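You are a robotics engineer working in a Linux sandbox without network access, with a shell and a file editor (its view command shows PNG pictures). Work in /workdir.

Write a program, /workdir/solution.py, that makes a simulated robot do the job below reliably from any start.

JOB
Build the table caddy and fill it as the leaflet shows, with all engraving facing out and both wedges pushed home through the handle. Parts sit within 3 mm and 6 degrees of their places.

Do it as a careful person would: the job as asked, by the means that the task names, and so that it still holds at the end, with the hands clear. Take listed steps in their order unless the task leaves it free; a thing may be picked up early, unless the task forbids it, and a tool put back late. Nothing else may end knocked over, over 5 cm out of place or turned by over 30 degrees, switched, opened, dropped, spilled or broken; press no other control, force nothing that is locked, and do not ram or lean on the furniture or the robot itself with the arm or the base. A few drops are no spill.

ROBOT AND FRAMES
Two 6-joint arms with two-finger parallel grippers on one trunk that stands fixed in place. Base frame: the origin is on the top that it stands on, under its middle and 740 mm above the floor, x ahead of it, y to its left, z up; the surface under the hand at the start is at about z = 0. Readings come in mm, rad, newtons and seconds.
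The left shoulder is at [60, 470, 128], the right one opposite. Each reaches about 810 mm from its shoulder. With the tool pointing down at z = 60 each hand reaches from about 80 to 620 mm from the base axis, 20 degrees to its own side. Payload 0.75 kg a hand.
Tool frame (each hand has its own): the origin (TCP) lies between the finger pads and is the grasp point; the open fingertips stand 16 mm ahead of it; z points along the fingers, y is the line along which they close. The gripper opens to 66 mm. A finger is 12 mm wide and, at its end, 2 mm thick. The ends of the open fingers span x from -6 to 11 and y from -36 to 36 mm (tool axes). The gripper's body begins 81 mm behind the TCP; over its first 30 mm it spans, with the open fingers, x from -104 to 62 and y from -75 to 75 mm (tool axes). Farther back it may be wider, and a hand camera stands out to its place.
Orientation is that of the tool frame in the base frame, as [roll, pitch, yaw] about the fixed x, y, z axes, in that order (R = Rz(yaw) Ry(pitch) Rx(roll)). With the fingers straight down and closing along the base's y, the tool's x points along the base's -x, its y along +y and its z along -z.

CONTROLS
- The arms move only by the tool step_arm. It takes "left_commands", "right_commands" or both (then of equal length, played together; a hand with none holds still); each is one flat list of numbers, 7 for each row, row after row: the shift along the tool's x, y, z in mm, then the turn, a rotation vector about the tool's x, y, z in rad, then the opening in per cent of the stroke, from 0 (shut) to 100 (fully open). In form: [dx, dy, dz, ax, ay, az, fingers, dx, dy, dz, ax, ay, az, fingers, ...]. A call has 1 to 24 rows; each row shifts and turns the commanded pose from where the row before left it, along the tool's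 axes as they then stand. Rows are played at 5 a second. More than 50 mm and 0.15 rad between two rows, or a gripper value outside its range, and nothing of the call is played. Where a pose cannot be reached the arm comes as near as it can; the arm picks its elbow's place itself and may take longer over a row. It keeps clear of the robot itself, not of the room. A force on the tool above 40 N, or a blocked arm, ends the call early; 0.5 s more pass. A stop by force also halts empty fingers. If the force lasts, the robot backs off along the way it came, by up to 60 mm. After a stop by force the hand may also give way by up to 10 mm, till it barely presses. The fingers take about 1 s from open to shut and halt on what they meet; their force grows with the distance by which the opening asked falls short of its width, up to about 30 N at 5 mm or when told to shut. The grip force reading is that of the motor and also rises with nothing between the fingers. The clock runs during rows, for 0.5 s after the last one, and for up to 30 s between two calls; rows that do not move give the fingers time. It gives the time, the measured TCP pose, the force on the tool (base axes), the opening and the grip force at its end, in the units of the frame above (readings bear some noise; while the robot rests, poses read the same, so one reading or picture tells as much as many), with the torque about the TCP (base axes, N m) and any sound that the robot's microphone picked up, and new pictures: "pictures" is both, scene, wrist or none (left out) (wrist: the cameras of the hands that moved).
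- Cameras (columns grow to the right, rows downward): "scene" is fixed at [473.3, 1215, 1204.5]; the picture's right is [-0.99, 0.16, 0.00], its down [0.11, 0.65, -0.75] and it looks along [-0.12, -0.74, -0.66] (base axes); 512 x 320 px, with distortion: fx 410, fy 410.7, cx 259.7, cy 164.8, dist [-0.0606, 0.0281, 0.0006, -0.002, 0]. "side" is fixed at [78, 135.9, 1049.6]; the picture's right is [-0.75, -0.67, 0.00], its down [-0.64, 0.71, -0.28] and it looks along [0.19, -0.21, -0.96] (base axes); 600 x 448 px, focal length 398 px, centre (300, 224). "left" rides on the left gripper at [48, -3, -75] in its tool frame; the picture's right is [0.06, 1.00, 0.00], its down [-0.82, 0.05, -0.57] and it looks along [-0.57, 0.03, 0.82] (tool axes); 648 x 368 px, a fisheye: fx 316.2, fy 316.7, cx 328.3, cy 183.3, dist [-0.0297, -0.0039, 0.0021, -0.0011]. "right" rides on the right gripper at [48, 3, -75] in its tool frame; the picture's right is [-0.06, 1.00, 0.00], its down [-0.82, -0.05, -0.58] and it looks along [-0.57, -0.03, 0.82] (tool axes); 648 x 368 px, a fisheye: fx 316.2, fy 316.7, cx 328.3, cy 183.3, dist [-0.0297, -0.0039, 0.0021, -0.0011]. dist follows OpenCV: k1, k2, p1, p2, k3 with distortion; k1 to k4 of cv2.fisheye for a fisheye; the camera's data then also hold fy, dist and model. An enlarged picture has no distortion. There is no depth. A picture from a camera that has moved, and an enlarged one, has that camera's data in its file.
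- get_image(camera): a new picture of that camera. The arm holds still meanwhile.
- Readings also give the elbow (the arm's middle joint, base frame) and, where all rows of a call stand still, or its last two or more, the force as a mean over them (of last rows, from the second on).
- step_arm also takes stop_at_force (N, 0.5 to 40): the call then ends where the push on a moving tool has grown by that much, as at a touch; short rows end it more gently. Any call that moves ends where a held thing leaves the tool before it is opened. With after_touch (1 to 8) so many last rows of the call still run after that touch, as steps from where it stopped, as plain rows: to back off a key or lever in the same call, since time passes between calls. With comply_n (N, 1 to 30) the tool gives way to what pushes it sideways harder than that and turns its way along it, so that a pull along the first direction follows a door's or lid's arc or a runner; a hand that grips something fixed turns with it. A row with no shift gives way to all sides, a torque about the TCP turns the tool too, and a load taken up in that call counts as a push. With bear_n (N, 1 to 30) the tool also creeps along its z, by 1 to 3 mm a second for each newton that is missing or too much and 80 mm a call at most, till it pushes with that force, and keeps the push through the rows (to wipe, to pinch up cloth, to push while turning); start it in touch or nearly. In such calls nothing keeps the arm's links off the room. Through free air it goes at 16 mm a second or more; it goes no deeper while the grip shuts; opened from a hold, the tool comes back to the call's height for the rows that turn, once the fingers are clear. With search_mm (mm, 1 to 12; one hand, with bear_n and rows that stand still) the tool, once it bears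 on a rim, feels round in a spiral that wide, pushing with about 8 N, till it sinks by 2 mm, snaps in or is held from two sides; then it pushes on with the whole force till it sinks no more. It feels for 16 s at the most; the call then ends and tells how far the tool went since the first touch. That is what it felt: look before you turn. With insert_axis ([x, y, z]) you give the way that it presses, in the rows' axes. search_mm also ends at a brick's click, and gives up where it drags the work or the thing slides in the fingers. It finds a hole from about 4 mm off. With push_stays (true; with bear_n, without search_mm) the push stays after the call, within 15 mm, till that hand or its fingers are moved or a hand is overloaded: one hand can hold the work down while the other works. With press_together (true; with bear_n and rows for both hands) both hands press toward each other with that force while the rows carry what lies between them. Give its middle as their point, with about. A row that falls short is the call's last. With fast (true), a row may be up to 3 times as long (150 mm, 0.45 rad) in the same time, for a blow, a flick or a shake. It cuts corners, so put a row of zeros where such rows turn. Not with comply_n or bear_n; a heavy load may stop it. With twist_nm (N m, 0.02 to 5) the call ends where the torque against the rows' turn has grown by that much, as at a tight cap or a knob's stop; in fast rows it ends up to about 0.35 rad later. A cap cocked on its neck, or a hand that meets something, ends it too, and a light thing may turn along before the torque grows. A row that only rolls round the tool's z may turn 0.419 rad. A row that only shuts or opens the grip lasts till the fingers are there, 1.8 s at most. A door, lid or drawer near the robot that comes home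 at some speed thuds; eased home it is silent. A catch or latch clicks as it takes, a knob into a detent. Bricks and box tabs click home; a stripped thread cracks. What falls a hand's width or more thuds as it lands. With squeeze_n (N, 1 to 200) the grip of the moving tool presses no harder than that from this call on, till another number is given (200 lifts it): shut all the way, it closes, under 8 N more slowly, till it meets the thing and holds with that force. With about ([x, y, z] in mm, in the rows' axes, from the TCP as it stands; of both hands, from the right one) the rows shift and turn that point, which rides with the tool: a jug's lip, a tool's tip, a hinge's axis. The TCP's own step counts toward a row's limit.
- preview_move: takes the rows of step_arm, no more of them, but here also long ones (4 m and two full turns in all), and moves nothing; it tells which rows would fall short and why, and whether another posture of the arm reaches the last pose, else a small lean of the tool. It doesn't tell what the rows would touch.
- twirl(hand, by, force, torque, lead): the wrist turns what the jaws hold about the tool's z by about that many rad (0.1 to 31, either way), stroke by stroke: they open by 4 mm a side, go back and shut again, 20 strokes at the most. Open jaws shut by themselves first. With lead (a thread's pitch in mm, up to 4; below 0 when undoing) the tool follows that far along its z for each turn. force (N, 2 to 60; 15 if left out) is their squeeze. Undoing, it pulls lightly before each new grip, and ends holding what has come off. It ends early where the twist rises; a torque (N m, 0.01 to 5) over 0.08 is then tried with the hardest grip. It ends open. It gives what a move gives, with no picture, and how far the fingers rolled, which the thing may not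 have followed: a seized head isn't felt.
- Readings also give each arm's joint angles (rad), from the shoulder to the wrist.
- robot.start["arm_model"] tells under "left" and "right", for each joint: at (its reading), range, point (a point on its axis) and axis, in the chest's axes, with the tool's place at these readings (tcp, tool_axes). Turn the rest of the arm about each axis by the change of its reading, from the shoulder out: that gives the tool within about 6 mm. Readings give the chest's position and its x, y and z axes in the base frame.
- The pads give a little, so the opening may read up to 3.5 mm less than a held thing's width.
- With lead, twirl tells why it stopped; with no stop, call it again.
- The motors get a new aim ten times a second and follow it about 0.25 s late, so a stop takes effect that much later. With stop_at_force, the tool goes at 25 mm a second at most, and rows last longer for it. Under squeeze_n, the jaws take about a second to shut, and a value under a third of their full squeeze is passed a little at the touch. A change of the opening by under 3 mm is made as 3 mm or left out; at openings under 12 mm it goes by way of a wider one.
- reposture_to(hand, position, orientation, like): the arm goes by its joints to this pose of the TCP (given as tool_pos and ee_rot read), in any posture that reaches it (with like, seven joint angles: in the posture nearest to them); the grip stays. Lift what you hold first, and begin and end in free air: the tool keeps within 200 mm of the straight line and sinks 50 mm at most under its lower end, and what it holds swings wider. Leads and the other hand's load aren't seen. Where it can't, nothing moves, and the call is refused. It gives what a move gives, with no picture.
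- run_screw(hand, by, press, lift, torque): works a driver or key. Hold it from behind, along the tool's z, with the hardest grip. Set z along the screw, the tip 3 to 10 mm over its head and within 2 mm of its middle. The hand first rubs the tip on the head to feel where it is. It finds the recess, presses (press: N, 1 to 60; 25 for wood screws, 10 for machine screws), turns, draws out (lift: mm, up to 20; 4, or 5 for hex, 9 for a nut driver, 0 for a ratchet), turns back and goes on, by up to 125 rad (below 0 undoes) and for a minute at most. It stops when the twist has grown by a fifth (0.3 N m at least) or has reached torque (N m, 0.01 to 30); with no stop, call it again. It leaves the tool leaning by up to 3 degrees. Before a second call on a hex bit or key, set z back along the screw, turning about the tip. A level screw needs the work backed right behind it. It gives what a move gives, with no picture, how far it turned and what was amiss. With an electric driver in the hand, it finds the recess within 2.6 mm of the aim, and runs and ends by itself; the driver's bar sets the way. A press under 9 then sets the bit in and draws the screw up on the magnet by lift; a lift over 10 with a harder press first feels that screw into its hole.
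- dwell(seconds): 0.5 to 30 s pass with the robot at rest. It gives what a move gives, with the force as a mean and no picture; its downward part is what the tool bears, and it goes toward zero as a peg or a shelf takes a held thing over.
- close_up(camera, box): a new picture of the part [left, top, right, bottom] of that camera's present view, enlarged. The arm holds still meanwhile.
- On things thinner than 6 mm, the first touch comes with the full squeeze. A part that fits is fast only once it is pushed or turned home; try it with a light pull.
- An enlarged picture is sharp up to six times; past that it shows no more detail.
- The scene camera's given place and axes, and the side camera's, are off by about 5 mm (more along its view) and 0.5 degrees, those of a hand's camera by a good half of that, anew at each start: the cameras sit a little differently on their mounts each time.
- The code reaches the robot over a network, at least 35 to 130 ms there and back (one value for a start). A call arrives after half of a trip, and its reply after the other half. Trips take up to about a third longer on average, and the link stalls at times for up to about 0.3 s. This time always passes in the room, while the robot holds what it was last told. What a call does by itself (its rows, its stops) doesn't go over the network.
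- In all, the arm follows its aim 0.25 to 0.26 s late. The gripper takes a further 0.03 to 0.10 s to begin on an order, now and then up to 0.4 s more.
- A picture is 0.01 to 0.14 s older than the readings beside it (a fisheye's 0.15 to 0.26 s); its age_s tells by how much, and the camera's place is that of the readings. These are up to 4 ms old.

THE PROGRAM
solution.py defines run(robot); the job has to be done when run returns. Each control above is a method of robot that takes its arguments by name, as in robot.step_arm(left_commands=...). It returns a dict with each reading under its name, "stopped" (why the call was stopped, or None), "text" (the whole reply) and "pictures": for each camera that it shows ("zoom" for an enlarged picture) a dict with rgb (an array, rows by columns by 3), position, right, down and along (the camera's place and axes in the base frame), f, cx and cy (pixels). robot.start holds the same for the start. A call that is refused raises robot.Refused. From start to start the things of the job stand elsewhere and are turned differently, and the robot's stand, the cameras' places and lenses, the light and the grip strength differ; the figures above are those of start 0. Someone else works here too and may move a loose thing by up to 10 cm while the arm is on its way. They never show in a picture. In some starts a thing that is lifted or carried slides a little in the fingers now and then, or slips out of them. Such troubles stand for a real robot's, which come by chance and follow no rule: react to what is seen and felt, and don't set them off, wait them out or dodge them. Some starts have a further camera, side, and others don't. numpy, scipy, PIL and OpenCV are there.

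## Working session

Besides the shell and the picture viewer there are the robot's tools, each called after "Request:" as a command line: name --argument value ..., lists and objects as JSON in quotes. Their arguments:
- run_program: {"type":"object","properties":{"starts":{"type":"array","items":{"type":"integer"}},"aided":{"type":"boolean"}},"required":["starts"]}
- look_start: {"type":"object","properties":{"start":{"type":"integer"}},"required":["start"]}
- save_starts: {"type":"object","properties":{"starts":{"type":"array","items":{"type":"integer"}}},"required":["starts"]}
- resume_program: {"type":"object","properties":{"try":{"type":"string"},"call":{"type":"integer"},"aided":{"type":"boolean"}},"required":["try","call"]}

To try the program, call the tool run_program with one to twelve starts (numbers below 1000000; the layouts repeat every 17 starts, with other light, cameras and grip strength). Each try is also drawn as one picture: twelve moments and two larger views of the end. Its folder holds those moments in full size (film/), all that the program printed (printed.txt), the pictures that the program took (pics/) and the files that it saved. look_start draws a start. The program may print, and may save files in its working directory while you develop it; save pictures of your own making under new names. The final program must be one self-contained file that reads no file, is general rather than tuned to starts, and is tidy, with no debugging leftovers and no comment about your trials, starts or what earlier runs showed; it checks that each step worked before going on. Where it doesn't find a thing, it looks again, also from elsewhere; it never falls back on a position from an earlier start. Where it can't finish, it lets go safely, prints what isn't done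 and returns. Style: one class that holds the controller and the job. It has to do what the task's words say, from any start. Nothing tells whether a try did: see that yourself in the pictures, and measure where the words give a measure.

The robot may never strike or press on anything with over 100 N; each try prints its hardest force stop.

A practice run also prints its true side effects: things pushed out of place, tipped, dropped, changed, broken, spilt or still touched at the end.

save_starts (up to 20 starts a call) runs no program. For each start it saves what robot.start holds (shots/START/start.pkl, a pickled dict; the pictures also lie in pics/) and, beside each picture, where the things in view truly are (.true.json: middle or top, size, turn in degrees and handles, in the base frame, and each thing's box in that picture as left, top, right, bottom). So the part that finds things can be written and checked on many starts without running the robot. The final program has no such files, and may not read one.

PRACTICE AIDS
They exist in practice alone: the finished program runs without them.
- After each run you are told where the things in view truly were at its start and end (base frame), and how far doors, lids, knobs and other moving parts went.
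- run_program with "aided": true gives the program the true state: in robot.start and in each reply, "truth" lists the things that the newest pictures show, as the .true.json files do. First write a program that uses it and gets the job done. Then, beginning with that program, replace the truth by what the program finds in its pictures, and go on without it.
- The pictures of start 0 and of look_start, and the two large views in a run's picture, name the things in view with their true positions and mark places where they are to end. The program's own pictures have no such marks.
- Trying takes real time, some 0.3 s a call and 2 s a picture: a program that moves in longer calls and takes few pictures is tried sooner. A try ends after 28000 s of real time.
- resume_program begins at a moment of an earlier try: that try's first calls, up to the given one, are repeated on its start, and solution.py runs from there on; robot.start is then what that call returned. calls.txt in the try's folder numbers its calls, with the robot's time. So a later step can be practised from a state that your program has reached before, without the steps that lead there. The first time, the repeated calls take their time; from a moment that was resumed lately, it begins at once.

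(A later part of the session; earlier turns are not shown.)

```bash
cd /workdir && wc -l src/*.py && cat src/a_geometry.py src/b_shapes.py src/b2_models.py
```

```text
  212 src/a_geometry.py
  149 src/b2_models.py
  109 src/b_shapes.py
  110 src/c_pictures.py
  258 src/d_estimate.py
  247 src/e_motion.py
  218 src/f_handling.py
    3 src/z_run.py
 1306 total
"""Builds the table caddy and fills it.

The hand cameras fit outline models of the parts to their pictures. One Kalman filter holds the
poses of all things together with the calibration of both arms, so that every picture also tells
where the fingers truly are. Lengths are in mm, poses are 4 x 4 matrices, and a twist is a shift
followed by a rotation vector.
"""
import itertools
from types import SimpleNamespace as Record

import cv2
import numpy as np
from scipy.linalg import block_diag
from scipy.sparse.csgraph import dijkstra
from scipy.spatial import ConvexHull
from scipy.spatial.transform import Rotation

DEG = np.pi / 180


# ---------------------------------------------------------------- poses

def rot(vector):
    return cv2.Rodrigues(np.array(vector, float))[0]


def rotvec(R):
    axis = np.array([R[2, 1] - R[1, 2], R[0, 2] - R[2, 0], R[1, 0] - R[0, 1]]) / 2
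    sine, cosine = np.linalg.norm(axis), (np.trace(R) - 1) / 2
    if cosine < -0.99:
        return Rotation.from_matrix(R).as_rotvec()
    return axis * np.arctan2(sine, cosine) / max(sine, 1e-12)


def pose(R=None, p=(0, 0, 0)):
    T = np.eye(4)
    T[:3, 3] = p
    if R is not None:
        T[:3, :3] = R
    return T


def shift(x=0.0, y=0.0, z=0.0):
    return pose(None, (x, y, z))


def turn(axis, degrees):
    return pose(rot(np.eye(3)["xyz".index(axis)] * degrees * DEG))


def inv(T):
    return pose(T[:3, :3].T, -T[:3, :3].T @ T[:3, 3])


def apply(T, points):
    return np.asarray(points, float) @ T[:3, :3].T + T[:3, 3]


def screw(twist):
    return pose(rot(twist[3:]), rot(twist[3:] / 2) @ twist[:3])


def gap(A, B):
    """The step from pose A to pose B, in A's axes."""
    D = inv(A) @ B
    return np.r_[D[:3, 3], rotvec(D[:3, :3])]


def span(A, B):
    """How far apart two poses are, counting a turn by the way it moves a hand's length."""
    step = gap(A, B)
    return np.linalg.norm(step[:3]) + 150 * np.linalg.norm(step[3:])


def blend(A, B, share):
    step = gap(A, B) * share
    return A @ pose(rot(step[3:]), step[:3])


def adjoint(T):
    R, (x, y, z) = T[:3, :3], T[:3, 3]
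    A = np.zeros((6, 6))
    A[:3, :3] = A[3:, 3:] = R
    A[:3, 3:] = np.array([[0, -z, y], [z, 0, -x], [-y, x, 0]]) @ R
    return A


def unit(v):
    return v / (np.linalg.norm(v, axis=-1, keepdims=True) + 1e-12)


def heading(v):
    return np.arctan2(v[1], v[0]) / DEG


DOWN = turn("y", 180)
UPRIGHT = turn("x", 90)


# ---------------------------------------------------------------- convex solids

def corners(x0, x1, y0, y1, z0, z1):
    return list(itertools.product((x0, x1), (y0, y1), (z0, z1)))


def solid(points, step=8.0):
    """A convex solid: ten bounding planes, and points along its edges."""
    points = np.unique(np.array(points, float), axis=0)
    planes = np.unique(np.round(ConvexHull(points).equations, 6) + 0.0, axis=0)
    on = np.abs(points @ planes[:, :3].T + planes[:, 3]) < 1e-2
    rim = [np.linspace(points[i], points[j], int(np.linalg.norm(points[i] - points[j]) / step) + 2)
           for i, j in itertools.combinations(range(len(points)), 2) if (on[i] & on[j]).sum() >= 2]
    return Record(planes=np.resize(planes, (10, 4)), points=np.unique(np.vstack(rim), axis=0))


def block(*limits, step=8.0):
    return solid(corners(*limits), step)


def column(radius, z0, z1, top=None):
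    angles = np.arange(8) * 45 * DEG
    return solid([(1.04 * r * np.cos(a), 1.04 * r * np.sin(a), z)
                  for r, z in ((radius, z0), (top or radius, z1)) for a in angles])


def placed(T, solids):
    """The planes of solids that stand at T, as an array of solids by planes by 4."""
    return np.array([s.planes for s in solids]) @ inv(T)


def distances(planes, points):
    """How far each point lies outside the nearest solid."""
    flat = planes.reshape(-1, 4).astype(np.float32)
    heights = flat[:, :3] @ points.T.astype(np.float32) + flat[:, 3:]
    return heights.reshape(len(planes), 10, -1).max(1).min(0)


def blocked(planes, eye, points, margin):
    """Which points are hidden from the eye by a solid."""
    start = (planes[..., :3] @ eye + planes[..., 3] - margin)[..., None]
    end = planes[..., :3] @ points.T + planes[..., 3:] - margin
    near = ~((start > 0) & (end > 0)).any(1).all(1)
    start, end = start[near], end[near]
    where = start / np.where(np.abs(start - end) < 1e-9, 1e-9, start - end)
    enter = np.where(start > end, where, 0).max(1)
    leave = np.where(start < end, where, 1).min(1)
    return (enter < leave).any(0)


# ---------------------------------------------------------------- the arms

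HANDS = ("left", "right")
OTHER = {"left": "right", "right": "left"}
SHOULDER = {"left": np.array([60.0, 470, 128]), "right": np.array([60.0, -470, 128])}
ELBOW, FOREARM, TOOL = np.array([59.55, 0, 300]), 300.0, 199.7
JOINT_LOW = np.array([-2.6, -1.3, 0.42, -2.3, 0.25, -3.0])
JOINT_HIGH = np.array([2.6, 1.18, 2.9, 2.3, 2.15, 3.0])
STROKE = 66.0
TIP, PAD = 16.0, 2.5

FINGER = solid(corners(-3.5, 8.5, 0, 2, TIP, TIP) + corners(-26, 32, 5, 29, -40, -58), 4.0)
PALM = [block(-22, 27, -75, 75, -96, -72), block(-20, 25, -48, 48, -73, -56),
        block(-108, -55, -27, 27, -137, -86), block(42, 64, -13, 13, -98, -76),
        block(-60, 27, -35, 35, -205, -96, step=20)]
UPPER_ARM = [block(-35, 80, -45, 45, 60, 335, step=40)]
LOWER_ARM = [block(-32, 32, -38, 38, -30, FOREARM + 25, step=25)]


def arm_frames(hand, q):
    """The frames of the six joints and of the tool."""
    frames, T = [], pose(None, SHOULDER[hand])
    links = (0, 0, ELBOW, (0, 0, FOREARM), 0, 0)
    for angle, axis, link in zip(q, (2, 1, 1, 2, 1, 2), links):
        T = T @ pose(rot(np.eye(3)[axis] * angle), link)
        frames.append(T)
    return frames + [T @ shift(z=TOOL)]


def arm_joints(hand, T):
    """The joint angles for a tool pose, with the elbow up and the wrist bent forward."""
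    x, y, z = T[:3, 3] - TOOL * T[:3, 2] - SHOULDER[hand]
    upper, crook = np.linalg.norm(ELBOW), np.arctan2(ELBOW[0], ELBOW[2])
    cosine = (x * x + y * y + z * z - upper ** 2 - FOREARM ** 2) / (2 * upper * FOREARM)
    bend = np.arccos(np.clip(cosine, -1, 1))
    waist = np.arctan2(y, x)
    lean = (np.arctan2(np.hypot(x, y), z) - crook
            - np.arctan2(FOREARM * np.sin(bend), upper + FOREARM * np.cos(bend)))
    M = (rot((0, 0, waist)) @ rot((0, lean + bend + crook, 0))).T @ T[:3, :3]
    return np.array([waist, lean, bend + crook, np.arctan2(M[1, 2], M[0, 2]),
                     np.arccos(np.clip(M[2, 2], -1, 1)), np.arctan2(M[2, 1], -M[2, 0])])


def joint_twists(frames):
    """The tool's twist about the base's origin for a turn of each joint."""
    axes = np.array([T[:3, k] for T, k in zip(frames, (2, 1, 1, 2, 1, 2))])
    return np.vstack([np.cross([T[:3, 3] for T in frames[:6]], axes).T, axes.T])


def joint_loads(frames, twists):
    """The moment of the arm's weight about each joint, in kg m."""
    masses = np.array([apply(frames[1], ELBOW / 2), apply(frames[2], (0, 0, FOREARM / 2)),
                       apply(frames[6], (-10, 0, -110))])
    rise = twists[2] + masses[:, 1:2] * twists[3] - masses[:, 0:1] * twists[4]
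    carried = np.array([[1, 1, 0, 0, 0, 0], [1, 1, 1, 0, 0, 0], [1, 1, 1, 1, 1, 1]])
    return -0.8 * (rise * carried).sum(0) / 1000


def finger_frames(tool, opening):
    mirror = np.diag([1.0, -1, 1, 1])
    return [tool @ shift(y=opening / 2), tool @ mirror @ shift(y=opening / 2)]


# ---------------------------------------------------------------- the things

THICK = 5.6
BASE_THICK, BASE_TOP = 10.2, 10.5
WALL = 50.0


def arc(x, y, radius, start, end, count=7):
    angles = np.linspace(start, end, count) * DEG
    return list(zip(x + radius * np.cos(angles), y + radius * np.sin(angles)))


def slot(x, y, width, height):
    return [(x + sx * width / 2, y + sy * height / 2) for sx, sy in ((-1, -1), (1, -1), (1, 1), (-1, 1))]


def hole(x, y, diameter):
    return arc(x, y, diameter / 2, 0, 350, 36)


def tab(x, width, y, length):
    side = np.sign(length) * width / 2
    return [(x + side, y), (x + side, y + length), (x - side, y + length), (x - side, y)]


def mirrored(half):
    return half + [(-x, y) for x, y in half[::-1]]


def plate(outline, holes=(), boxes=None, sharp=(-999, 999), thick=THICK):
    """A flat part in its x-y plane. Its edges are bevelled, and so left out, beyond `sharp` in y."""
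    loops = [np.array(outline, float)] + [np.array(h, float)[::-1] for h in holes]
    low, high = loops[0].min(0), loops[0].max(0)
    mask = np.zeros(((high - low + 16) * 2).astype(int)[::-1], np.uint8)
    cv2.fillPoly(mask, [np.round((loop - low + 8) * 32).astype(np.int32) for loop in loops], 1, shift=4)
    depth = (cv2.distanceTransform(mask, cv2.DIST_L2, 3) - cv2.distanceTransform(1 - mask, cv2.DIST_L2, 3)) / 2
    points, normals = [], []
    for loop in loops:
        for a, b in zip(loop, np.roll(loop, -1, 0)):
            length = np.linalg.norm(b - a)
            count = max(1, int(length / 2.5)) if length > 1.2 else 0
            for p in a + (np.arange(count)[:, None] + 0.5) / max(count, 1) * (b - a):
                if sharp[0] < p[1] < sharp[1]:
                    points.append((*p, 0))
                    normals.append(((b - a)[1] / length, (a - b)[0] / length, 0))
    boxes = boxes or [(low[0], high[0], low[1], high[1])]
    return Record(flat=True, points=np.array(points), normals=np.array(normals), depth=depth, low=low, high=high,
                  thick=thick, middle=np.r_[(low + high) / 2, 0],
                  solids=[block(*b, -thick / 2, thick / 2, step=6.0) for b in boxes])


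def inside(shape, xy):
    """How deep points lie inside a plate's outline."""
    index = np.clip(np.round((xy - shape.low + 8) * 2).astype(int), 0, np.array(shape.depth.shape[::-1]) - 1)
    return shape.depth[index[..., 1], index[..., 0]]


def plate_cuts(shape, eye, points, margin):
    """Which sight lines meet a plate before their point, and which meet it behind."""
    rays = points - eye
    limits = np.array([np.r_[shape.low - 2, -shape.thick / 2], np.r_[shape.high + 2, shape.thick / 2]])
    cuts = (limits[:, None] - eye) / np.where(np.abs(rays) < 1e-9, 1e-9, rays)
    enter, leave = np.maximum(cuts.min(0).max(1), 0), cuts.max(0).min(1)
    where = np.linspace(enter, leave, 6)
    met = (enter < leave) & (inside(shape, eye[:2] + where[..., None] * rays[:, :2]) > -margin)
    return (met & (where < 0.998)).any(0), (met & (where >= 0.998)).any(0)


FACE_ON_RIM, FACE_ON_GROUND, RIM_ON_GROUND, CONTOUR = range(4)


def plate_edges(shape, eye):
    """The edges that the eye sees: points, tangents, outward directions and kinds."""
    P, N = shape.points, shape.normals
    tangents = np.cross((0, 0, 1), N)
    up = np.array([0, 0, np.copysign(1, eye[2])])
    face, back = P + up * shape.thick / 2, P - up * shape.thick / 2
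    rim = ((eye - P) * N).sum(1) > 0
    if abs(eye[2]) < 0.1 * np.linalg.norm(eye - shape.middle):
        probe = P[:, None, :2] + unit(eye - P)[:, None, :2] * np.arange(3, 150, 6)[:, None]
        rim &= (inside(shape, probe) < 0).all(1) & ((unit(eye - P) * N).sum(1) > 0.3)
        outward = np.repeat([up, -up], rim.sum(), 0)
        return (np.vstack([face[rim], back[rim]]), np.vstack([tangents[rim]] * 2), outward,
                np.full(len(outward), RIM_ON_GROUND))
    share = (face[:, 2] - eye[2]) / (back[:, 2] - eye[2])
    clear = rim & (inside(shape, eye[:2] + share[:, None] * (back - eye)[:, :2]) < -0.8)
    return (np.vstack([face, back[clear]]), np.vstack([tangents, tangents[clear]]), np.vstack([N, N[clear]]),
            np.r_[np.where(clear, FACE_ON_RIM, FACE_ON_GROUND), np.full(clear.sum(), RIM_ON_GROUND)])


BOARD = [p for k, (x, y) in enumerate(((101, 61), (-101, 61), (-101, -61), (101, -61)))
         for p in arc(x, y, 5, 90 * k, 90 * k + 90)]
BASE = plate(BOARD, [slot(x, y, 24.5, 5.85) for x in (-55, 55) for y in (-56, 0, 56)]
             + [slot(x, y, 5.85, 18.5) for x in (-96, 96) for y in (-35, 35)], thick=BASE_THICK)
DECK = plate(BOARD, [slot(x, y, 6.1, 14.6) for x in (-96, 96) for y in (-35, 35)]
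             + [slot(0, 0, 100.7, 6.25), slot(0, -47, 56.5, 6.7), hole(0, 37, 29)]
             + [hole(x, y, d) for x in (-66, 66) for y, d in ((-28, 36.3), (28.5, 44.3))])
HANDLE = plate(mirrored(tab(55, 24, 0, -8) + [(92.45, 0), (92.45, WALL), (49.9, WALL)] + arc(35.9, 109, 14, 0, 90)
                        + [(35.9, 125)]),
               [arc(24.5, 95.8, 11.5, -90, 90, 9) + arc(-24.5, 95.8, 11.5, 90, 270, 9)]
               + [slot(x, 61.6, 6.1, 13.6) for x in (-24, 24)],
               [(-92.45, 92.45, -8, WALL), (-50, 50, WALL, 125)], (-5.5, 122.5))
LONG_WALL = plate(mirrored(tab(55, 24, 0, -8) + [(92.45, 0), (92.45, WALL)]), sharp=(-5.5, 999))
END_WALL = plate(mirrored(tab(35, 18, 0, -8) + [(58.9, 0), (58.9, WALL)] + tab(35, 14, WALL, 6)),
                 sharp=(-5.5, 53.5))
PLAQUE = plate(mirrored([(27.5, 0)] + arc(22.5, 107, 5, 0, 90)), sharp=(2.5, 999))
WEDGE = plate([(-16, 0), (20, 0), (20, 11.5), (0, 13), (0, 32), (-16, 32)], boxes=[(-16, 0, 0, 32), (0, 20, 0, 13)])


def turned(*profile):
    """A round thing standing on its origin, from (radius, bottom, top) sections."""
    height = profile[-1][2]
    return Record(flat=False, profile=profile, radius=profile[0][0], height=height,
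                  middle=np.array([0, 0, height / 2]), solids=[column(*section) for section in profile])


def round_edges(shape, eye):
    """The outline of a round thing as the eye sees it, in the form of plate_edges."""
    bearing, away = np.arctan2(eye[1], eye[0]), np.hypot(eye[0], eye[1])
    points, tangents, outward = [], [], []
    for radius, bottom, top in shape.profile[:2]:
        half = np.arccos(min(radius / away, 1))
        for angle in (bearing - half, bearing + half) if half > 0.5 else ():
            for z in np.arange(bottom + 4, top - 2, 2.0):
                outward.append((np.cos(angle), np.sin(angle), 0))
                points.append((radius * np.cos(angle), radius * np.sin(angle), z))
                tangents.append((0, 0, 1))
    for (radius, bottom, top), far in zip(shape.profile[:2], (False, True)):
        for angle in bearing + np.pi * far + np.linspace(-1.1, 1.1, 18) if eye[2] > top + 10 else ():
            outward.append((np.cos(angle), np.sin(angle), 0))
            points.append(((radius - 0.7) * np.cos(angle), (radius - 0.7) * np.sin(angle), top - 0.7 if far else 0.7))
            tangents.append((-np.sin(angle), np.cos(angle), 0))
    return (*(np.reshape(a, (-1, 3)) for a in (points, tangents, outward)), np.full(len(points), CONTOUR))


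def fixture(*solids):
    return Record(flat=False, profile=None, solids=list(solids))


BOTTLE = turned((21, 0, 102), (18, 104, 120), (6, 120, 146))
SHAKER = turned((17, 0, 72), (16, 72, 85), (11, 85, 88))
DISPENSER = turned((13.5, 0, 72), (13.5, 72, 87))
SHAPES = {
    "base": BASE, "handle": HANDLE, "first end wall": END_WALL, "second end wall": END_WALL,
    "far long wall": LONG_WALL, "near long wall": LONG_WALL, "deck": DECK,
    "first wedge": WEDGE, "second wedge": WEDGE, "plaque": PLAQUE,
    "salt": SHAKER, "pepper": SHAKER, "toothpicks": DISPENSER, "ketchup": BOTTLE, "mustard": BOTTLE,
    "racks": fixture(block(-128, 128, -80, 80, 0, 24), block(70, 120, -370, -160, 0, 8),
                     block(83, 107, -370, -160, 0, 24),
                     block(-92, 22, -576, -564, 0, 19), block(-92, 22, -506, -494, 0, 19)),
    "walls": fixture(block(380, 900, -1500, 900, 0, 900, step=4000), block(-900, 900, -1500, -875, 0, 900, step=4000)),
    "leaflet": fixture(solid([(x, y, z) for x, z in ((-98, 0), (98, 0), (0, 268)) for y in (-211, 211)])),
}
ROOM = [block(-2000, 2000, -2000, 2000, -100, 0, step=4000), block(-150, 48, -48, 48, 0, 900, step=4000)]
STANDS = [placed(shift(*SHOULDER[hand][:2]), [column(100, 0, 40)]) for hand in HANDS]
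CONDIMENTS = ("salt", "pepper", "toothpicks", "ketchup", "mustard")
WEDGES = ("second wedge", "first wedge")

# Where each part stands in the racks, and where the leaflet has it on the base.
IN_RACK = {name: shift(x, y, z) @ turn("z", -90) @ UPRIGHT for name, (x, y, z) in {
    "handle": (110, 0, 16), "first end wall": (-110, 0, 16), "second end wall": (-55, 0, 16),
    "far long wall": (0, 0, 16), "near long wall": (55, 0, 16),
    "first wedge": (95, -345, 8), "second wedge": (95, -280, 8), "plaque": (95, -195, 8)}.items()}
SPARE_SLOT = shift(55, 20, 8) @ turn("z", -90) @ UPRIGHT
TOP = shift(z=BASE_THICK / 2)
ON_BASE = {
    "base": np.eye(4),
    "handle": TOP @ UPRIGHT,
    "first end wall": TOP @ shift(x=-96) @ turn("z", 90) @ UPRIGHT,
    "second end wall": TOP @ shift(x=96) @ turn("z", 90) @ UPRIGHT,
    "far long wall": TOP @ shift(y=56) @ turn("z", 180) @ UPRIGHT,
    "near long wall": TOP @ shift(y=-56) @ UPRIGHT,
    "deck": TOP @ shift(z=WALL + THICK / 2),
    "first wedge": TOP @ shift(-24, -THICK / 2, WALL + THICK) @ turn("z", 90) @ UPRIGHT,
    "second wedge": TOP @ shift(24, -THICK / 2, WALL + THICK) @ turn("z", 90) @ UPRIGHT,
    "salt": TOP @ shift(-66, -28), "pepper": TOP @ shift(66, -28), "toothpicks": TOP @ shift(0, 37),
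    "ketchup": TOP @ shift(-66, 28.5), "mustard": TOP @ shift(66, 28.5),
    "plaque": TOP @ shift(y=-47) @ UPRIGHT,
}
SITE = shift(230, 5, BASE_TOP - BASE_THICK / 2) @ turn("z", 180)


def pinches(places, y, tilts):
    """(Cost, grasp) pairs that pinch a standing plate from above, with the fingertips at x, y."""
    return [(abs(tilt - tilts[0]) / 10, shift(x, y) @ turn("z", tilt) @ UPRIGHT @ turn("z", roll) @ shift(-PAD, 0, -TIP))
            for x in places for tilt in tilts for roll in (0, 180)]


def web_pinches(places, thick, depth):
    """(Cost, grasp) pairs that pinch a lying plate between one of its holes and its edge."""
    return [(0, shift(x, y, thick / 2 - depth) @ turn("z", roll) @ DOWN @ shift(-PAD, 0, -TIP))
            for x, y in places for roll in (0, 180)]


def handling(hand, host, grasps, clear, feet, stages, views, twins=(), width=THICK, room=18, squeeze=200):
    """How a part is handled.

    The host is the part that guides it in, and each stage is a height over its place at which its feet meet
    an opening, with the tilt to enter by. The fingers open by `room` more than its width, and are off it `clear` further back. The
    twins are the turns that leave it looking the same, and the views are bearings and tilts to watch it from.
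    """
    return Record(hand=hand, host=host, grasps=grasps, clear=clear, feet=np.array(feet, float), stages=stages,
                  views=views, twins=[np.eye(4), *twins], width=width, opening=min(width + room, STROKE),
                  squeeze=squeeze)


def condiment_handling(shape, height):
    spins = [turn("z", angle) for angle in range(0, 360, 20)]
    grasps = [(abs(tilt) / 10, shift(z=height) @ spin @ turn("y", tilt) @ DOWN @ shift(-PAD))
              for tilt in (0, 15, -15, 30, -30, 45, -45, 60, -60) for spin in spins]
    return handling("right", "deck", grasps, 34, [(0, 0, 0)], [(WALL + THICK, 0)], [(-140, 50), (-50, 50)], spins[1:],
                    2 * shape.radius, 24, 15)


def both(x, y, z=0):
    return [(-x, y, z), (x, y, z)]


LEANS = (0, 10, -10, 20, -20, 30, -30, 40, -40)
FLIP = [turn("y", 180)]
HANDLING = {name: how for names, how in [
    (["base"], handling("left", None, web_pinches([(x, y) for x in (-55, 55) for y in (-62.5, 62.5)], BASE_THICK, 5), 9,
                        both(0, 0), [], [], [turn("z", 180)], 7, 5.5)),
    (["handle"], handling("left", "base", pinches([0], 105, LEANS), 24, both(67, -8), [(8, 6.5)], [(60, 55), (145, 55)], FLIP)),
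    (["first end wall"], handling("left", "base", pinches([-20, 20], 30, LEANS), 30, both(44, -8), [(8, 6.5)],
                                  [(150, 55), (120, 50)], FLIP)),
    (["second end wall"], handling("left", "base", pinches([-20, 20], 30, LEANS), 30, both(44, -8), [(8, 6.5)],
                                   [(120, 50), (60, 55)], FLIP)),
    (["far long wall"], handling("left", "base", pinches([0], 36, LEANS), 18, both(67, -8), [(WALL, 0), (8, 1.5)],
                                 [(60, 55), (145, 55)])),
    (["near long wall"], handling("left", "base", pinches([0], 36, LEANS), 18, both(67, -8), [(WALL, 0), (8, 1.5)],
                                  [(100, 25), (150, 35)])),
    (["deck"], handling("right", "handle", web_pinches([(0, 58.2)], THICK, THICK + 1.5), 12, both(40, 0, -THICK / 2),
                        [(125 - WALL, 0)], [(-120, 55), (-35, 55)], [], 15.5, 12)),
    (WEDGES, handling("left", "handle", pinches([-7], 23, (45, 50, 40, 55)), 18, [(20, 0, 0), (20, 11, 0)], [],
                      [(150, 35), (170, 45)])),
    (["plaque"], handling("left", "deck", pinches([0], 88, LEANS), 28, both(27.5, 0), [(WALL + THICK, 4)],
                          [(120, 35), (165, 45)])),
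    (["salt", "pepper"], condiment_handling(SHAKER, 77)),
    (["toothpicks"], condiment_handling(DISPENSER, 77)),
    (["ketchup", "mustard"], condiment_handling(BOTTLE, 93)),
] for name in names}


def spread(*values):
    """Three lengths in mm and three angles in degrees."""
    return np.array(values) * [1, 1, 1, DEG, DEG, DEG]


PLAY = spread(0.5, 0.5, 0.5, 0.12, 0.12, 0.12)
SIGHT = spread(0.06, 0.06, 0.8, 0.25, 0.25, 0.04)
TRUST = np.array([1.0, 0.7, 0.3, 0.5])
LEVERS = np.array([550, 550, 400, 220, 220, 110])
RUN_UP = np.array([1.0, -1.8, -1.5, -1.4, 1.4, 1.6]) * DEG
PARKED = {hand: shift(260, 330 * side, 300) @ turn("z", -30 * side) @ DOWN for hand, side in zip(HANDS, (1, -1))}
MARGIN, ARM_MARGIN = 20.0, 10.0
```

```bash
cd /workdir && cat src/c_pictures.py src/d_estimate.py
```

```text
# ---------------------------------------------------------------- pictures

def camera_pose(picture):
    axes = np.array([picture["right"], picture["down"], picture["along"]], float).T
    return pose(Rotation.from_matrix(axes).as_matrix(), picture["position"])


def make_lens(picture):
    return Record(focal=np.array([picture["f"], picture.get("fy", picture["f"])]),
                  centre=np.array([picture["cx"], picture["cy"]]) - 0.5, size=np.array(picture["rgb"].shape[1::-1]),
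                  fisheye=picture["dist"] if picture.get("model") == "fisheye" else None)


def make_view(picture, hand):
    rgb = picture["rgb"].astype(np.float32)
    rgb, linear = (cv2.GaussianBlur(image, (0, 0), 0.7) for image in (rgb, (rgb / 255) ** 2.2))
    return Record(hand=hand, rgb=rgb, linear=linear, edges=None, **vars(make_lens(picture)))


def project(view, points):
    """Pixels of points given in the camera's frame."""
    x, y, z = points[..., 0], points[..., 1], points[..., 2]
    if view.fisheye is None:
        scale = 1 / np.maximum(z, 1e-3)
    else:
        radius = np.hypot(x, y) + 1e-9
        angle, k = np.arctan2(radius, z), view.fisheye
        square = np.minimum(angle * angle, 2.0)
        scale = angle * (1 + square * (k[0] + square * (k[1] + square * (k[2] + square * k[3])))) / radius
    return np.stack([x * scale, y * scale], -1) * view.focal + view.centre


def in_frame(view, pixels, border=4):
    within = ((pixels > border) & (pixels < view.size - 1 - border)).all(-1)
    if view.fisheye is not None:
        within &= np.linalg.norm(pixels - view.centre, axis=-1) < 315
    return within


def sample(image, pixels):
    grid = pixels.astype(np.float32)
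    return cv2.remap(image, grid[..., 0], grid[..., 1], cv2.INTER_LINEAR, borderMode=cv2.BORDER_REPLICATE)


def woodiness(rgb):
    return rgb @ np.float32([0.55, 0.5, -0.8])


def edge_lines(view, points, tangents, outward):
    """Edge points in the camera's frame: their pixels, outward normals, and shift along these per mm."""
    pixels = project(view, points)
    slope = np.stack([(project(view, points + step) - pixels) * 100 for step in np.eye(3) / 100], -1)
    along = np.einsum("nij,nj->ni", slope, tangents)
    normals = unit(np.c_[along[:, 1], -along[:, 0]])
    gradients = np.einsum("ni,nij->nj", normals, slope)
    sign = np.where((gradients * outward).sum(1) < 0, -1, 1)[:, None]
    return pixels, normals * sign, gradients * sign


def seek_edges(view, pixels, normals, kinds, reach):
    """How far along its normal each edge lies in the picture, and how clear it is (0 to 1)."""
    steps = np.arange(-reach - 1.5, reach + 1.6, 0.5)
    rgb = sample(view.rgb, pixels[:, None] + steps[:, None] * normals[:, None])
    wood, light = woodiness(rgb), rgb.mean(2)
    kinds = kinds[:, None]
    change = np.where(kinds == RIM_ON_GROUND, light[:, 2:] - light[:, :-2], wood[:, :-2] - wood[:, 2:])
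    if (kinds == CONTOUR).any():
        change = np.where(kinds == CONTOUR, np.linalg.norm(rgb[:, 2:] - rgb[:, :-2], axis=2) * 0.7, change)
    middle, steps = change[:, 1:-1], steps[2:-2]
    contrast = np.minimum(middle / (light[:, 2:-2] + 25), 0.2)
    peak = (middle >= change[:, :-2]) & (middle > change[:, 2:]) & (middle > 3)
    score = np.where(peak, contrast, 0) * np.exp(-(steps / reach) ** 2)
    rows, best = np.arange(len(pixels)), score.argmax(1)
    offsets, fine = steps[best], np.arange(-2.5, 2.6, 0.5)
    for _ in range(2):
        linear = sample(view.linear, pixels[:, None] + (offsets[:, None] + fine)[..., None] * normals[:, None])
        rise = np.einsum("nkc,nc->nk", linear[:, 2:] - linear[:, :-2], linear[:, -2] - linear[:, 1])
        weights = np.maximum(rise, 0) ** 2 + 1e-20
        offsets = offsets + weights @ fine[1:-1] / weights.sum(1)
    return offsets, np.where(score[rows, best] > 0, np.clip(contrast[rows, best] / 0.08, 0, 1), 0)


def sight_noise(middle):
    """The covariance of the error that one picture makes in a thing's twist: most of it is in depth."""
    sight = unit(middle)
    frame = adjoint(pose(rot(np.cross((0, 0, 1), sight)), middle))
    return frame @ np.diag(SIGHT ** 2) @ frame.T


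def edge_distances(view):
    """For 16 directions, each pixel's distance to an edge where wood ends in that direction."""
    if view.edges is None:
        level = np.log(np.maximum(woodiness(view.rgb), 0) + 25)
        gx, gy = (cv2.Sobel(level, cv2.CV_32F, *d) for d in ((1, 0), (0, 1)))
        found = cv2.Canny((gx * 500).astype(np.int16), (gy * 500).astype(np.int16), 120, 240, L2gradient=True) > 0
        sector = np.arctan2(-gy[found], -gx[found]) * 8 / np.pi
        view.edges = np.empty((16, *found.shape), np.float32)
        for k in range(16):
            free = np.ones(found.shape, np.uint8)
            free[found] = np.abs((sector - k + 8) % 16 - 8) > 0.9
            view.edges[k] = cv2.distanceTransform(free, cv2.DIST_L2, 3)
    return view.edges


def lookup(image, view, pixels):
    """The image's value at each pixel, and nothing outside it."""
    index = np.clip(pixels + 0.5, 0, view.size - 1).astype(int)
    return image[index[..., 1], index[..., 0]] * ((pixels >= 0) & (pixels < view.size)).all(-1)


class CaddyJob:
    """The controller of both arms, and the job that it does."""

    def __init__(self, robot):
        self.robot = robot
        self.random = np.random.default_rng(0)
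        self.things, self.slots = {}, {}
        self.state, self.cov = np.zeros(0), np.zeros((0, 0))
        self.read, self.anchor, self.joints, self.loads, self.mount, self.lens = {}, {}, {}, {}, {}, {}
        self.opening = {hand: STROKE for hand in HANDS}
        self.trim = {hand: np.zeros(6) for hand in HANDS}
        self.adrift, self.doubted = set(), set()
        for hand in HANDS:
            self.reserve(hand, [2.2 * DEG] * 6 + [0, 0.6 * DEG, 0.8 * DEG, 4 * DEG, 4 * DEG, 0])
            self.state[self.slots[hand]][6:] = np.array([0, 1, 0.6, 6, 6, 0]) * DEG
            self.reserve(hand + " play", PLAY)
        self.take(robot.start)
        self.aim = dict(self.read)
        for hand in HANDS:
            self.mount[hand] = inv(self.read[hand]) @ camera_pose(robot.start["pictures"][hand])
            self.lens[hand] = make_lens(robot.start["pictures"][hand])
            self.put(hand + " camera", self.mount[hand], spread(3, 3, 3, 0.3, 0.3, 0.3), hand)

    # ------------------------------------------------------------ the estimate

    def reserve(self, name, doubt):
        """Gives a name its own part of the state, or starts that part afresh."""
        if name not in self.slots:
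            self.slots[name] = slice(len(self.state), len(self.state) + len(doubt))
            self.state, self.cov = np.pad(self.state, (0, len(doubt))), np.pad(self.cov, (0, len(doubt)))
        part = self.slots[name]
        self.state[part] = self.cov[part] = self.cov[:, part] = 0
        self.cov[part, part] = np.diag(np.square(doubt))

    def put(self, name, T, doubt, parent=None):
        """Takes a thing to be at T in its parent's frame, give or take the doubt."""
        self.things[name] = Record(pose=T, parent=parent, shape=SHAPES.get(name))
        self.reserve(name, doubt)

    def relative(self, name, frame):
        return inv(self.where(frame)) @ self.where(name)

    def loosen(self, name, doubt, frame=None):
        """Adds to the doubt about a thing. The doubt is given in some frame, or else in its own."""
        root = np.diag(doubt) if frame is None else adjoint(inv(self.where(name)) @ frame) * doubt
        self.cov[self.slots[name], self.slots[name]] += root @ root.T

    def unsettle(self, name, share=1.0):
        """Allows for a thing having slid without notice: in the fingers, in its slot, or on the table."""
        parent = self.things[name].parent
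        if parent in HANDS:
            self.loosen(name, share * spread(4, 0.2, 5, 1.5, 4, 0.6), self.where(parent) @ shift(z=TIP - 8))
        elif parent and SHAPES[name].flat and name != "deck":
            self.loosen(name, share * spread(1, 2, 0.5, 2, 0.3, 1))
        else:
            doubt = spread(0.7, 0.7, 2, 1, 1, 0.3) if parent else spread(5, 5, 0, 0, 0, 2)
            self.loosen(name, share * doubt, shift(*self.where(name)[:3, 3]))

    def take(self, reply):
        """Notes a reply's readings."""
        self.reply = reply
        for hand in HANDS:
            R = Rotation.from_euler("xyz", reply[hand + "_ee_rot"]).as_matrix()
            self.note(hand, pose(R, reply[hand + "_tool_pos"]))

    def note(self, hand, T, least=40.0):
        """Notes a tool's reading. What the calibration leaves unexplained fades as the arm moves."""
        moved = span(self.anchor.setdefault(hand, T), T)
        if moved > least:
            keep, part, self.anchor[hand] = min(np.exp(-moved / 200), 0.97), self.slots[hand + " play"], T
            self.state[part] *= keep
            self.cov[part] *= keep
            self.cov[:, part] *= keep
            self.loosen(hand + " play", PLAY * np.sqrt(1 - keep ** 2))
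        self.read[hand], self.joints[hand] = T, arm_joints(hand, T)
        frames = arm_frames(hand, self.joints[hand])
        self.loads[hand] = joint_loads(frames, joint_twists(frames))

    def true_joints(self, hand, state=None):
        errors = (self.state if state is None else state)[self.slots[hand]]
        return self.joints[hand] + errors[:6] + errors[6:] * self.loads[hand]

    def where(self, name, state=None):
        """The pose of a thing, or of a hand's tool."""
        state = self.state if state is None else state
        if name in HANDS:
            return arm_frames(name, self.true_joints(name, state))[-1] @ screw(state[self.slots[name + " play"]])
        thing = self.things[name]
        T = thing.pose @ screw(state[self.slots[name]])
        return self.where(thing.parent, state) @ T if thing.parent else T

    def sway(self, name, state):
        """How a thing's twist about the base's origin depends on the state."""
        if name in HANDS:
            slope, own = np.zeros((6, len(state))), name + " play"
            twists = joint_twists(arm_frames(name, self.true_joints(name, state)))
            slope[:, self.slots[name]] = np.hstack([twists, twists * self.loads[name]])
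        else:
            parent, own = self.things[name].parent, name
            slope = self.sway(parent, state) if parent else np.zeros((6, len(state)))
        slope[:, self.slots[own]] = adjoint(self.where(name, state))
        return slope

    def hand_planes(self, hand, state=None, fingers_only=False):
        frames = arm_frames(hand, self.true_joints(hand, state))
        tool = self.where(hand, state)
        parts = [placed(T, [FINGER]) for T in finger_frames(tool, self.reply[hand + "_opening"])]
        if not fingers_only:
            parts += [placed(tool, PALM), placed(frames[1], UPPER_ARM), placed(frames[2], LOWER_ARM)]
        return np.vstack(parts)

    def visible_edges(self, view, names, state):
        """For each thing, the edges that nothing hides, in the thing's own frame."""
        camera = self.where(view.hand + " camera", state)
        eye, shown = camera[:3, 3], {}
        poses = {name: self.where(name, state) for name, thing in self.things.items() if thing.shape}
        shapes = {name: self.things[name].shape for name in poses}
        for name in names:
            shape, T = shapes[name], poses[name]
            edges = (plate_edges if shape.flat else round_edges)(shape, apply(inv(T), eye))
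            points = apply(T, edges[0])
            local = apply(inv(camera), points)
            keep = np.flatnonzero((local[:, 2] > 20) & in_frame(view, project(view, local)))
            solids = [self.hand_planes(view.hand, state, True), self.hand_planes(OTHER[view.hand], state)]
            solids += [placed(poses[n], s.solids) for n, s in shapes.items() if n != name and not s.flat]
            if len(keep):
                keep = keep[~blocked(np.vstack(solids), eye, points[keep], 1.0)]
            if len(keep) and "racks" in poses:
                beyond = points[keep] + 3 * (points[keep] - eye)
                backed = blocked(placed(poses["racks"], shapes["racks"].solids), eye, beyond, 1.0)
                keep = keep[~backed | (edges[3][keep] != FACE_ON_GROUND)]
            for other, plate_shape in shapes.items():
                if other != name and plate_shape.flat and len(keep):
                    back = inv(poses[other])
                    before, behind = plate_cuts(plate_shape, apply(back, eye), apply(back, points[keep]), 0.5)
                    keep = keep[~(before | behind & (edges[3][keep] == FACE_ON_GROUND))]
            if len(keep) >= 8:
                shown[name] = [column[keep] for column in edges]
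        return shown

    def relate(self, view, shown, state):
        """The edges in the camera's frame, and how the things' twists there depend on the state."""
        camera = view.hand + " camera"
        back, own = inv(self.where(camera, state)), self.sway(camera, state)
        points, tangents, outward, slopes = [], [], [], []
        for name, (P, T, N, _) in shown.items():
            D = back @ self.where(name, state)
            points.append(apply(D, P))
            tangents.append(T @ D[:3, :3].T)
            outward.append(N @ D[:3, :3].T)
            slopes.append(adjoint(back) @ (self.sway(name, state) - own))
        owner = np.repeat(np.arange(len(shown)), [len(P) for P in points])
        kinds = np.concatenate([edges[3] for edges in shown.values()])
        return np.vstack(points), np.vstack(tangents), np.vstack(outward), kinds, owner, np.vstack(slopes)

    def rough_fit(self, view, names):
        """The likely state whose outlines lie nearest to the picture's edges, found by sampling."""
        shown = self.visible_edges(view, names, self.state)
        if not shown:
            return self.state
        points, tangents, outward, kinds, owner, slopes = self.relate(view, shown, self.state)
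        pick = np.flatnonzero(kinds <= FACE_ON_GROUND)
        if len(pick) < 8:
            return self.state
        pick = pick[::len(pick) // 120 + 1]
        points, owner = points[pick], owner[pick]
        normals = edge_lines(view, points, tangents[pick], outward[pick])[1]
        sectors = np.round(np.arctan2(normals[:, 1], normals[:, 0]) * 8 / np.pi).astype(int) % 16
        values, vectors = np.linalg.eigh(slopes @ self.cov @ slopes.T)
        basis = self.cov @ slopes.T @ vectors / np.sqrt(np.maximum(values, 1e-12))
        twists = (slopes @ basis).reshape(len(shown), 6, -1)[owner]
        moves = (twists[:, :3] + np.cross(twists[:, 3:], points[:, :, None], axis=1)).astype(np.float32)
        draws = self.random.normal(size=(3000, basis.shape[1])) * np.linspace(0, 1.4, 3000)[:, None] ** 0.5
        for limit in np.array([14, 10, 7, 5, 3]) * max(1, view.focal[0] / 450):
            moved = points.astype(np.float32) + np.moveaxis(moves @ draws.T.astype(np.float32), 2, 0)
            index = np.clip(project(view, moved) + 0.5, 0, view.size - 1).astype(int)
            cost = np.minimum(edge_distances(view)[sectors, index[..., 1], index[..., 0]], limit).mean(1) / limit
            elite = draws[np.argsort(cost + 0.002 * np.square(draws).sum(1))[:20]]
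            parents = elite[self.random.integers(0, [[6], [20], [20]], (3, 800))]
            draws = np.vstack([elite, parents[0] + 0.6 * (parents[1] - parents[2])
                               + 0.01 * limit * self.random.normal(size=parents[0].shape)])
        return self.state + basis @ elite[0]

    def fit(self, view, names, rough=False):
        """Fits outlines to a picture. Gives the new state and covariance, and the share of edges found."""
        state = self.rough_fit(view, names) if rough else self.state
        first, slack = 7 * max(1, view.focal[0] / 450), {}
        for step, reach in enumerate((first, first * 0.7, first * 0.5, 2.5, 2.5)):
            if step % 2 == 0:
                shown = self.visible_edges(view, names, state)
                if not shown:
                    return Record(state=self.state, cov=self.cov, found=0, share={}, count={})
            points, tangents, outward, kinds, owner, slopes = self.relate(view, shown, state)
            extra = np.array([slack.get(name, np.zeros(6)) for name in shown])
            points = points + extra[owner, :3] + np.cross(extra[owner, 3:], points)
            pixels, normals, gradients = edge_lines(view, points, tangents, outward)
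            offsets, clarity = seek_edges(view, pixels, normals, kinds, reach)
            rows = np.zeros((len(points), len(slopes)))
            rows[np.arange(len(points))[:, None], 6 * owner[:, None] + np.arange(6)] = np.c_[
                gradients, np.cross(points, gradients)]
            scale = np.linalg.norm(gradients, axis=1)
            trust = clarity * TRUST[kinds] / (0.3 + 0.08 * scale ** 2)
            noise = block_diag(*(sight_noise(points[owner == k].mean(0)) for k in range(len(shown))))
            link = self.cov @ slopes.T
            prior, done, misses = slopes @ link + noise, slopes @ (state - self.state) + extra.ravel(), offsets
            for _ in range(4):
                weights = trust / (1 + (misses / (0.3 * reach + 0.1 * scale)) ** 2) ** 2
                information = rows.T @ (rows * weights[:, None])
                gain = np.linalg.inv(np.eye(len(slopes)) + information @ prior)
                pull = gain @ (rows.T @ (weights * offsets) + information @ done)
                misses = offsets - rows @ (prior @ pull - done)
            state, slack = self.state + link @ pull, dict(zip(shown, (noise @ pull).reshape(-1, 6)))
        cov = self.cov - link @ gain @ information @ link.T
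        found = (clarity > 0.3) & (np.abs(misses) < 0.8 + 0.25 * scale)
        return Record(state=state, cov=(cov + cov.T) / 2, found=found.sum(),
                      share={n: np.average(found[owner == k], weights=TRUST[kinds][owner == k])
                             for k, n in enumerate(shown)},
                      count={n: len(edges[0]) for n, edges in shown.items()})

    def snap(self, hand, points=None):
        """A picture from a hand's camera: the whole of it, or enlarged around some points."""
        if points is None:
            picture = self.robot.get_image(camera=hand)["pictures"][hand]
        else:
            whole = self.lens[hand]
            pixels = np.clip(project(whole, apply(inv(self.where(hand + " camera")), points)), 0, whole.size)
            low, high = pixels.min(0), pixels.max(0)
            half = np.clip((high - low).max() / 2 + 10, 60, whole.size[1] / 2)
            middle = np.clip((low + high) / 2, half, whole.size - half)
            box = np.r_[middle - half, middle + half].tolist()
            picture = self.robot.close_up(camera=hand, box=box)["pictures"]["zoom"]
        self.note(hand, camera_pose(picture) @ inv(self.mount[hand]), 0.4)
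        self.note(OTHER[hand], self.read[OTHER[hand]], 0.4)
        return make_view(picture, hand)

    def match(self, view, names, rough=False):
        """Takes in what a picture shows of some things. Gives those that it truly shows."""
        names = [name for name in dict.fromkeys(names) if name in self.things]
        fit = self.fit(view, names, rough)
        for name in sorted(fit.share, key=lambda name: (self.things[name].parent not in (None, *HANDS), -fit.count[name])):
            if fit.share.get(name, 1) < 0.78 and fit.count[name] > 25:
                before = self.cov.copy()
                self.unsettle(name)
                again = self.fit(view, names, True)
                if again.share.get(name, 0) > max(fit.share[name] + 0.12, 0.6) and again.found > fit.found:
                    fit, rough = again, True
                else:
                    self.cov = before
        while min(fit.share.values(), default=1) < 0.55:
            names.remove(min(fit.share, key=fit.share.get))
            fit = self.fit(view, names, rough)
        self.state, self.cov = fit.state, fit.cov
        return set(fit.share)

    def outline(self, *names):
        """Points all round some things."""
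        return np.vstack([apply(self.where(name), s.points) for name in names for s in SHAPES[name].solids])
```

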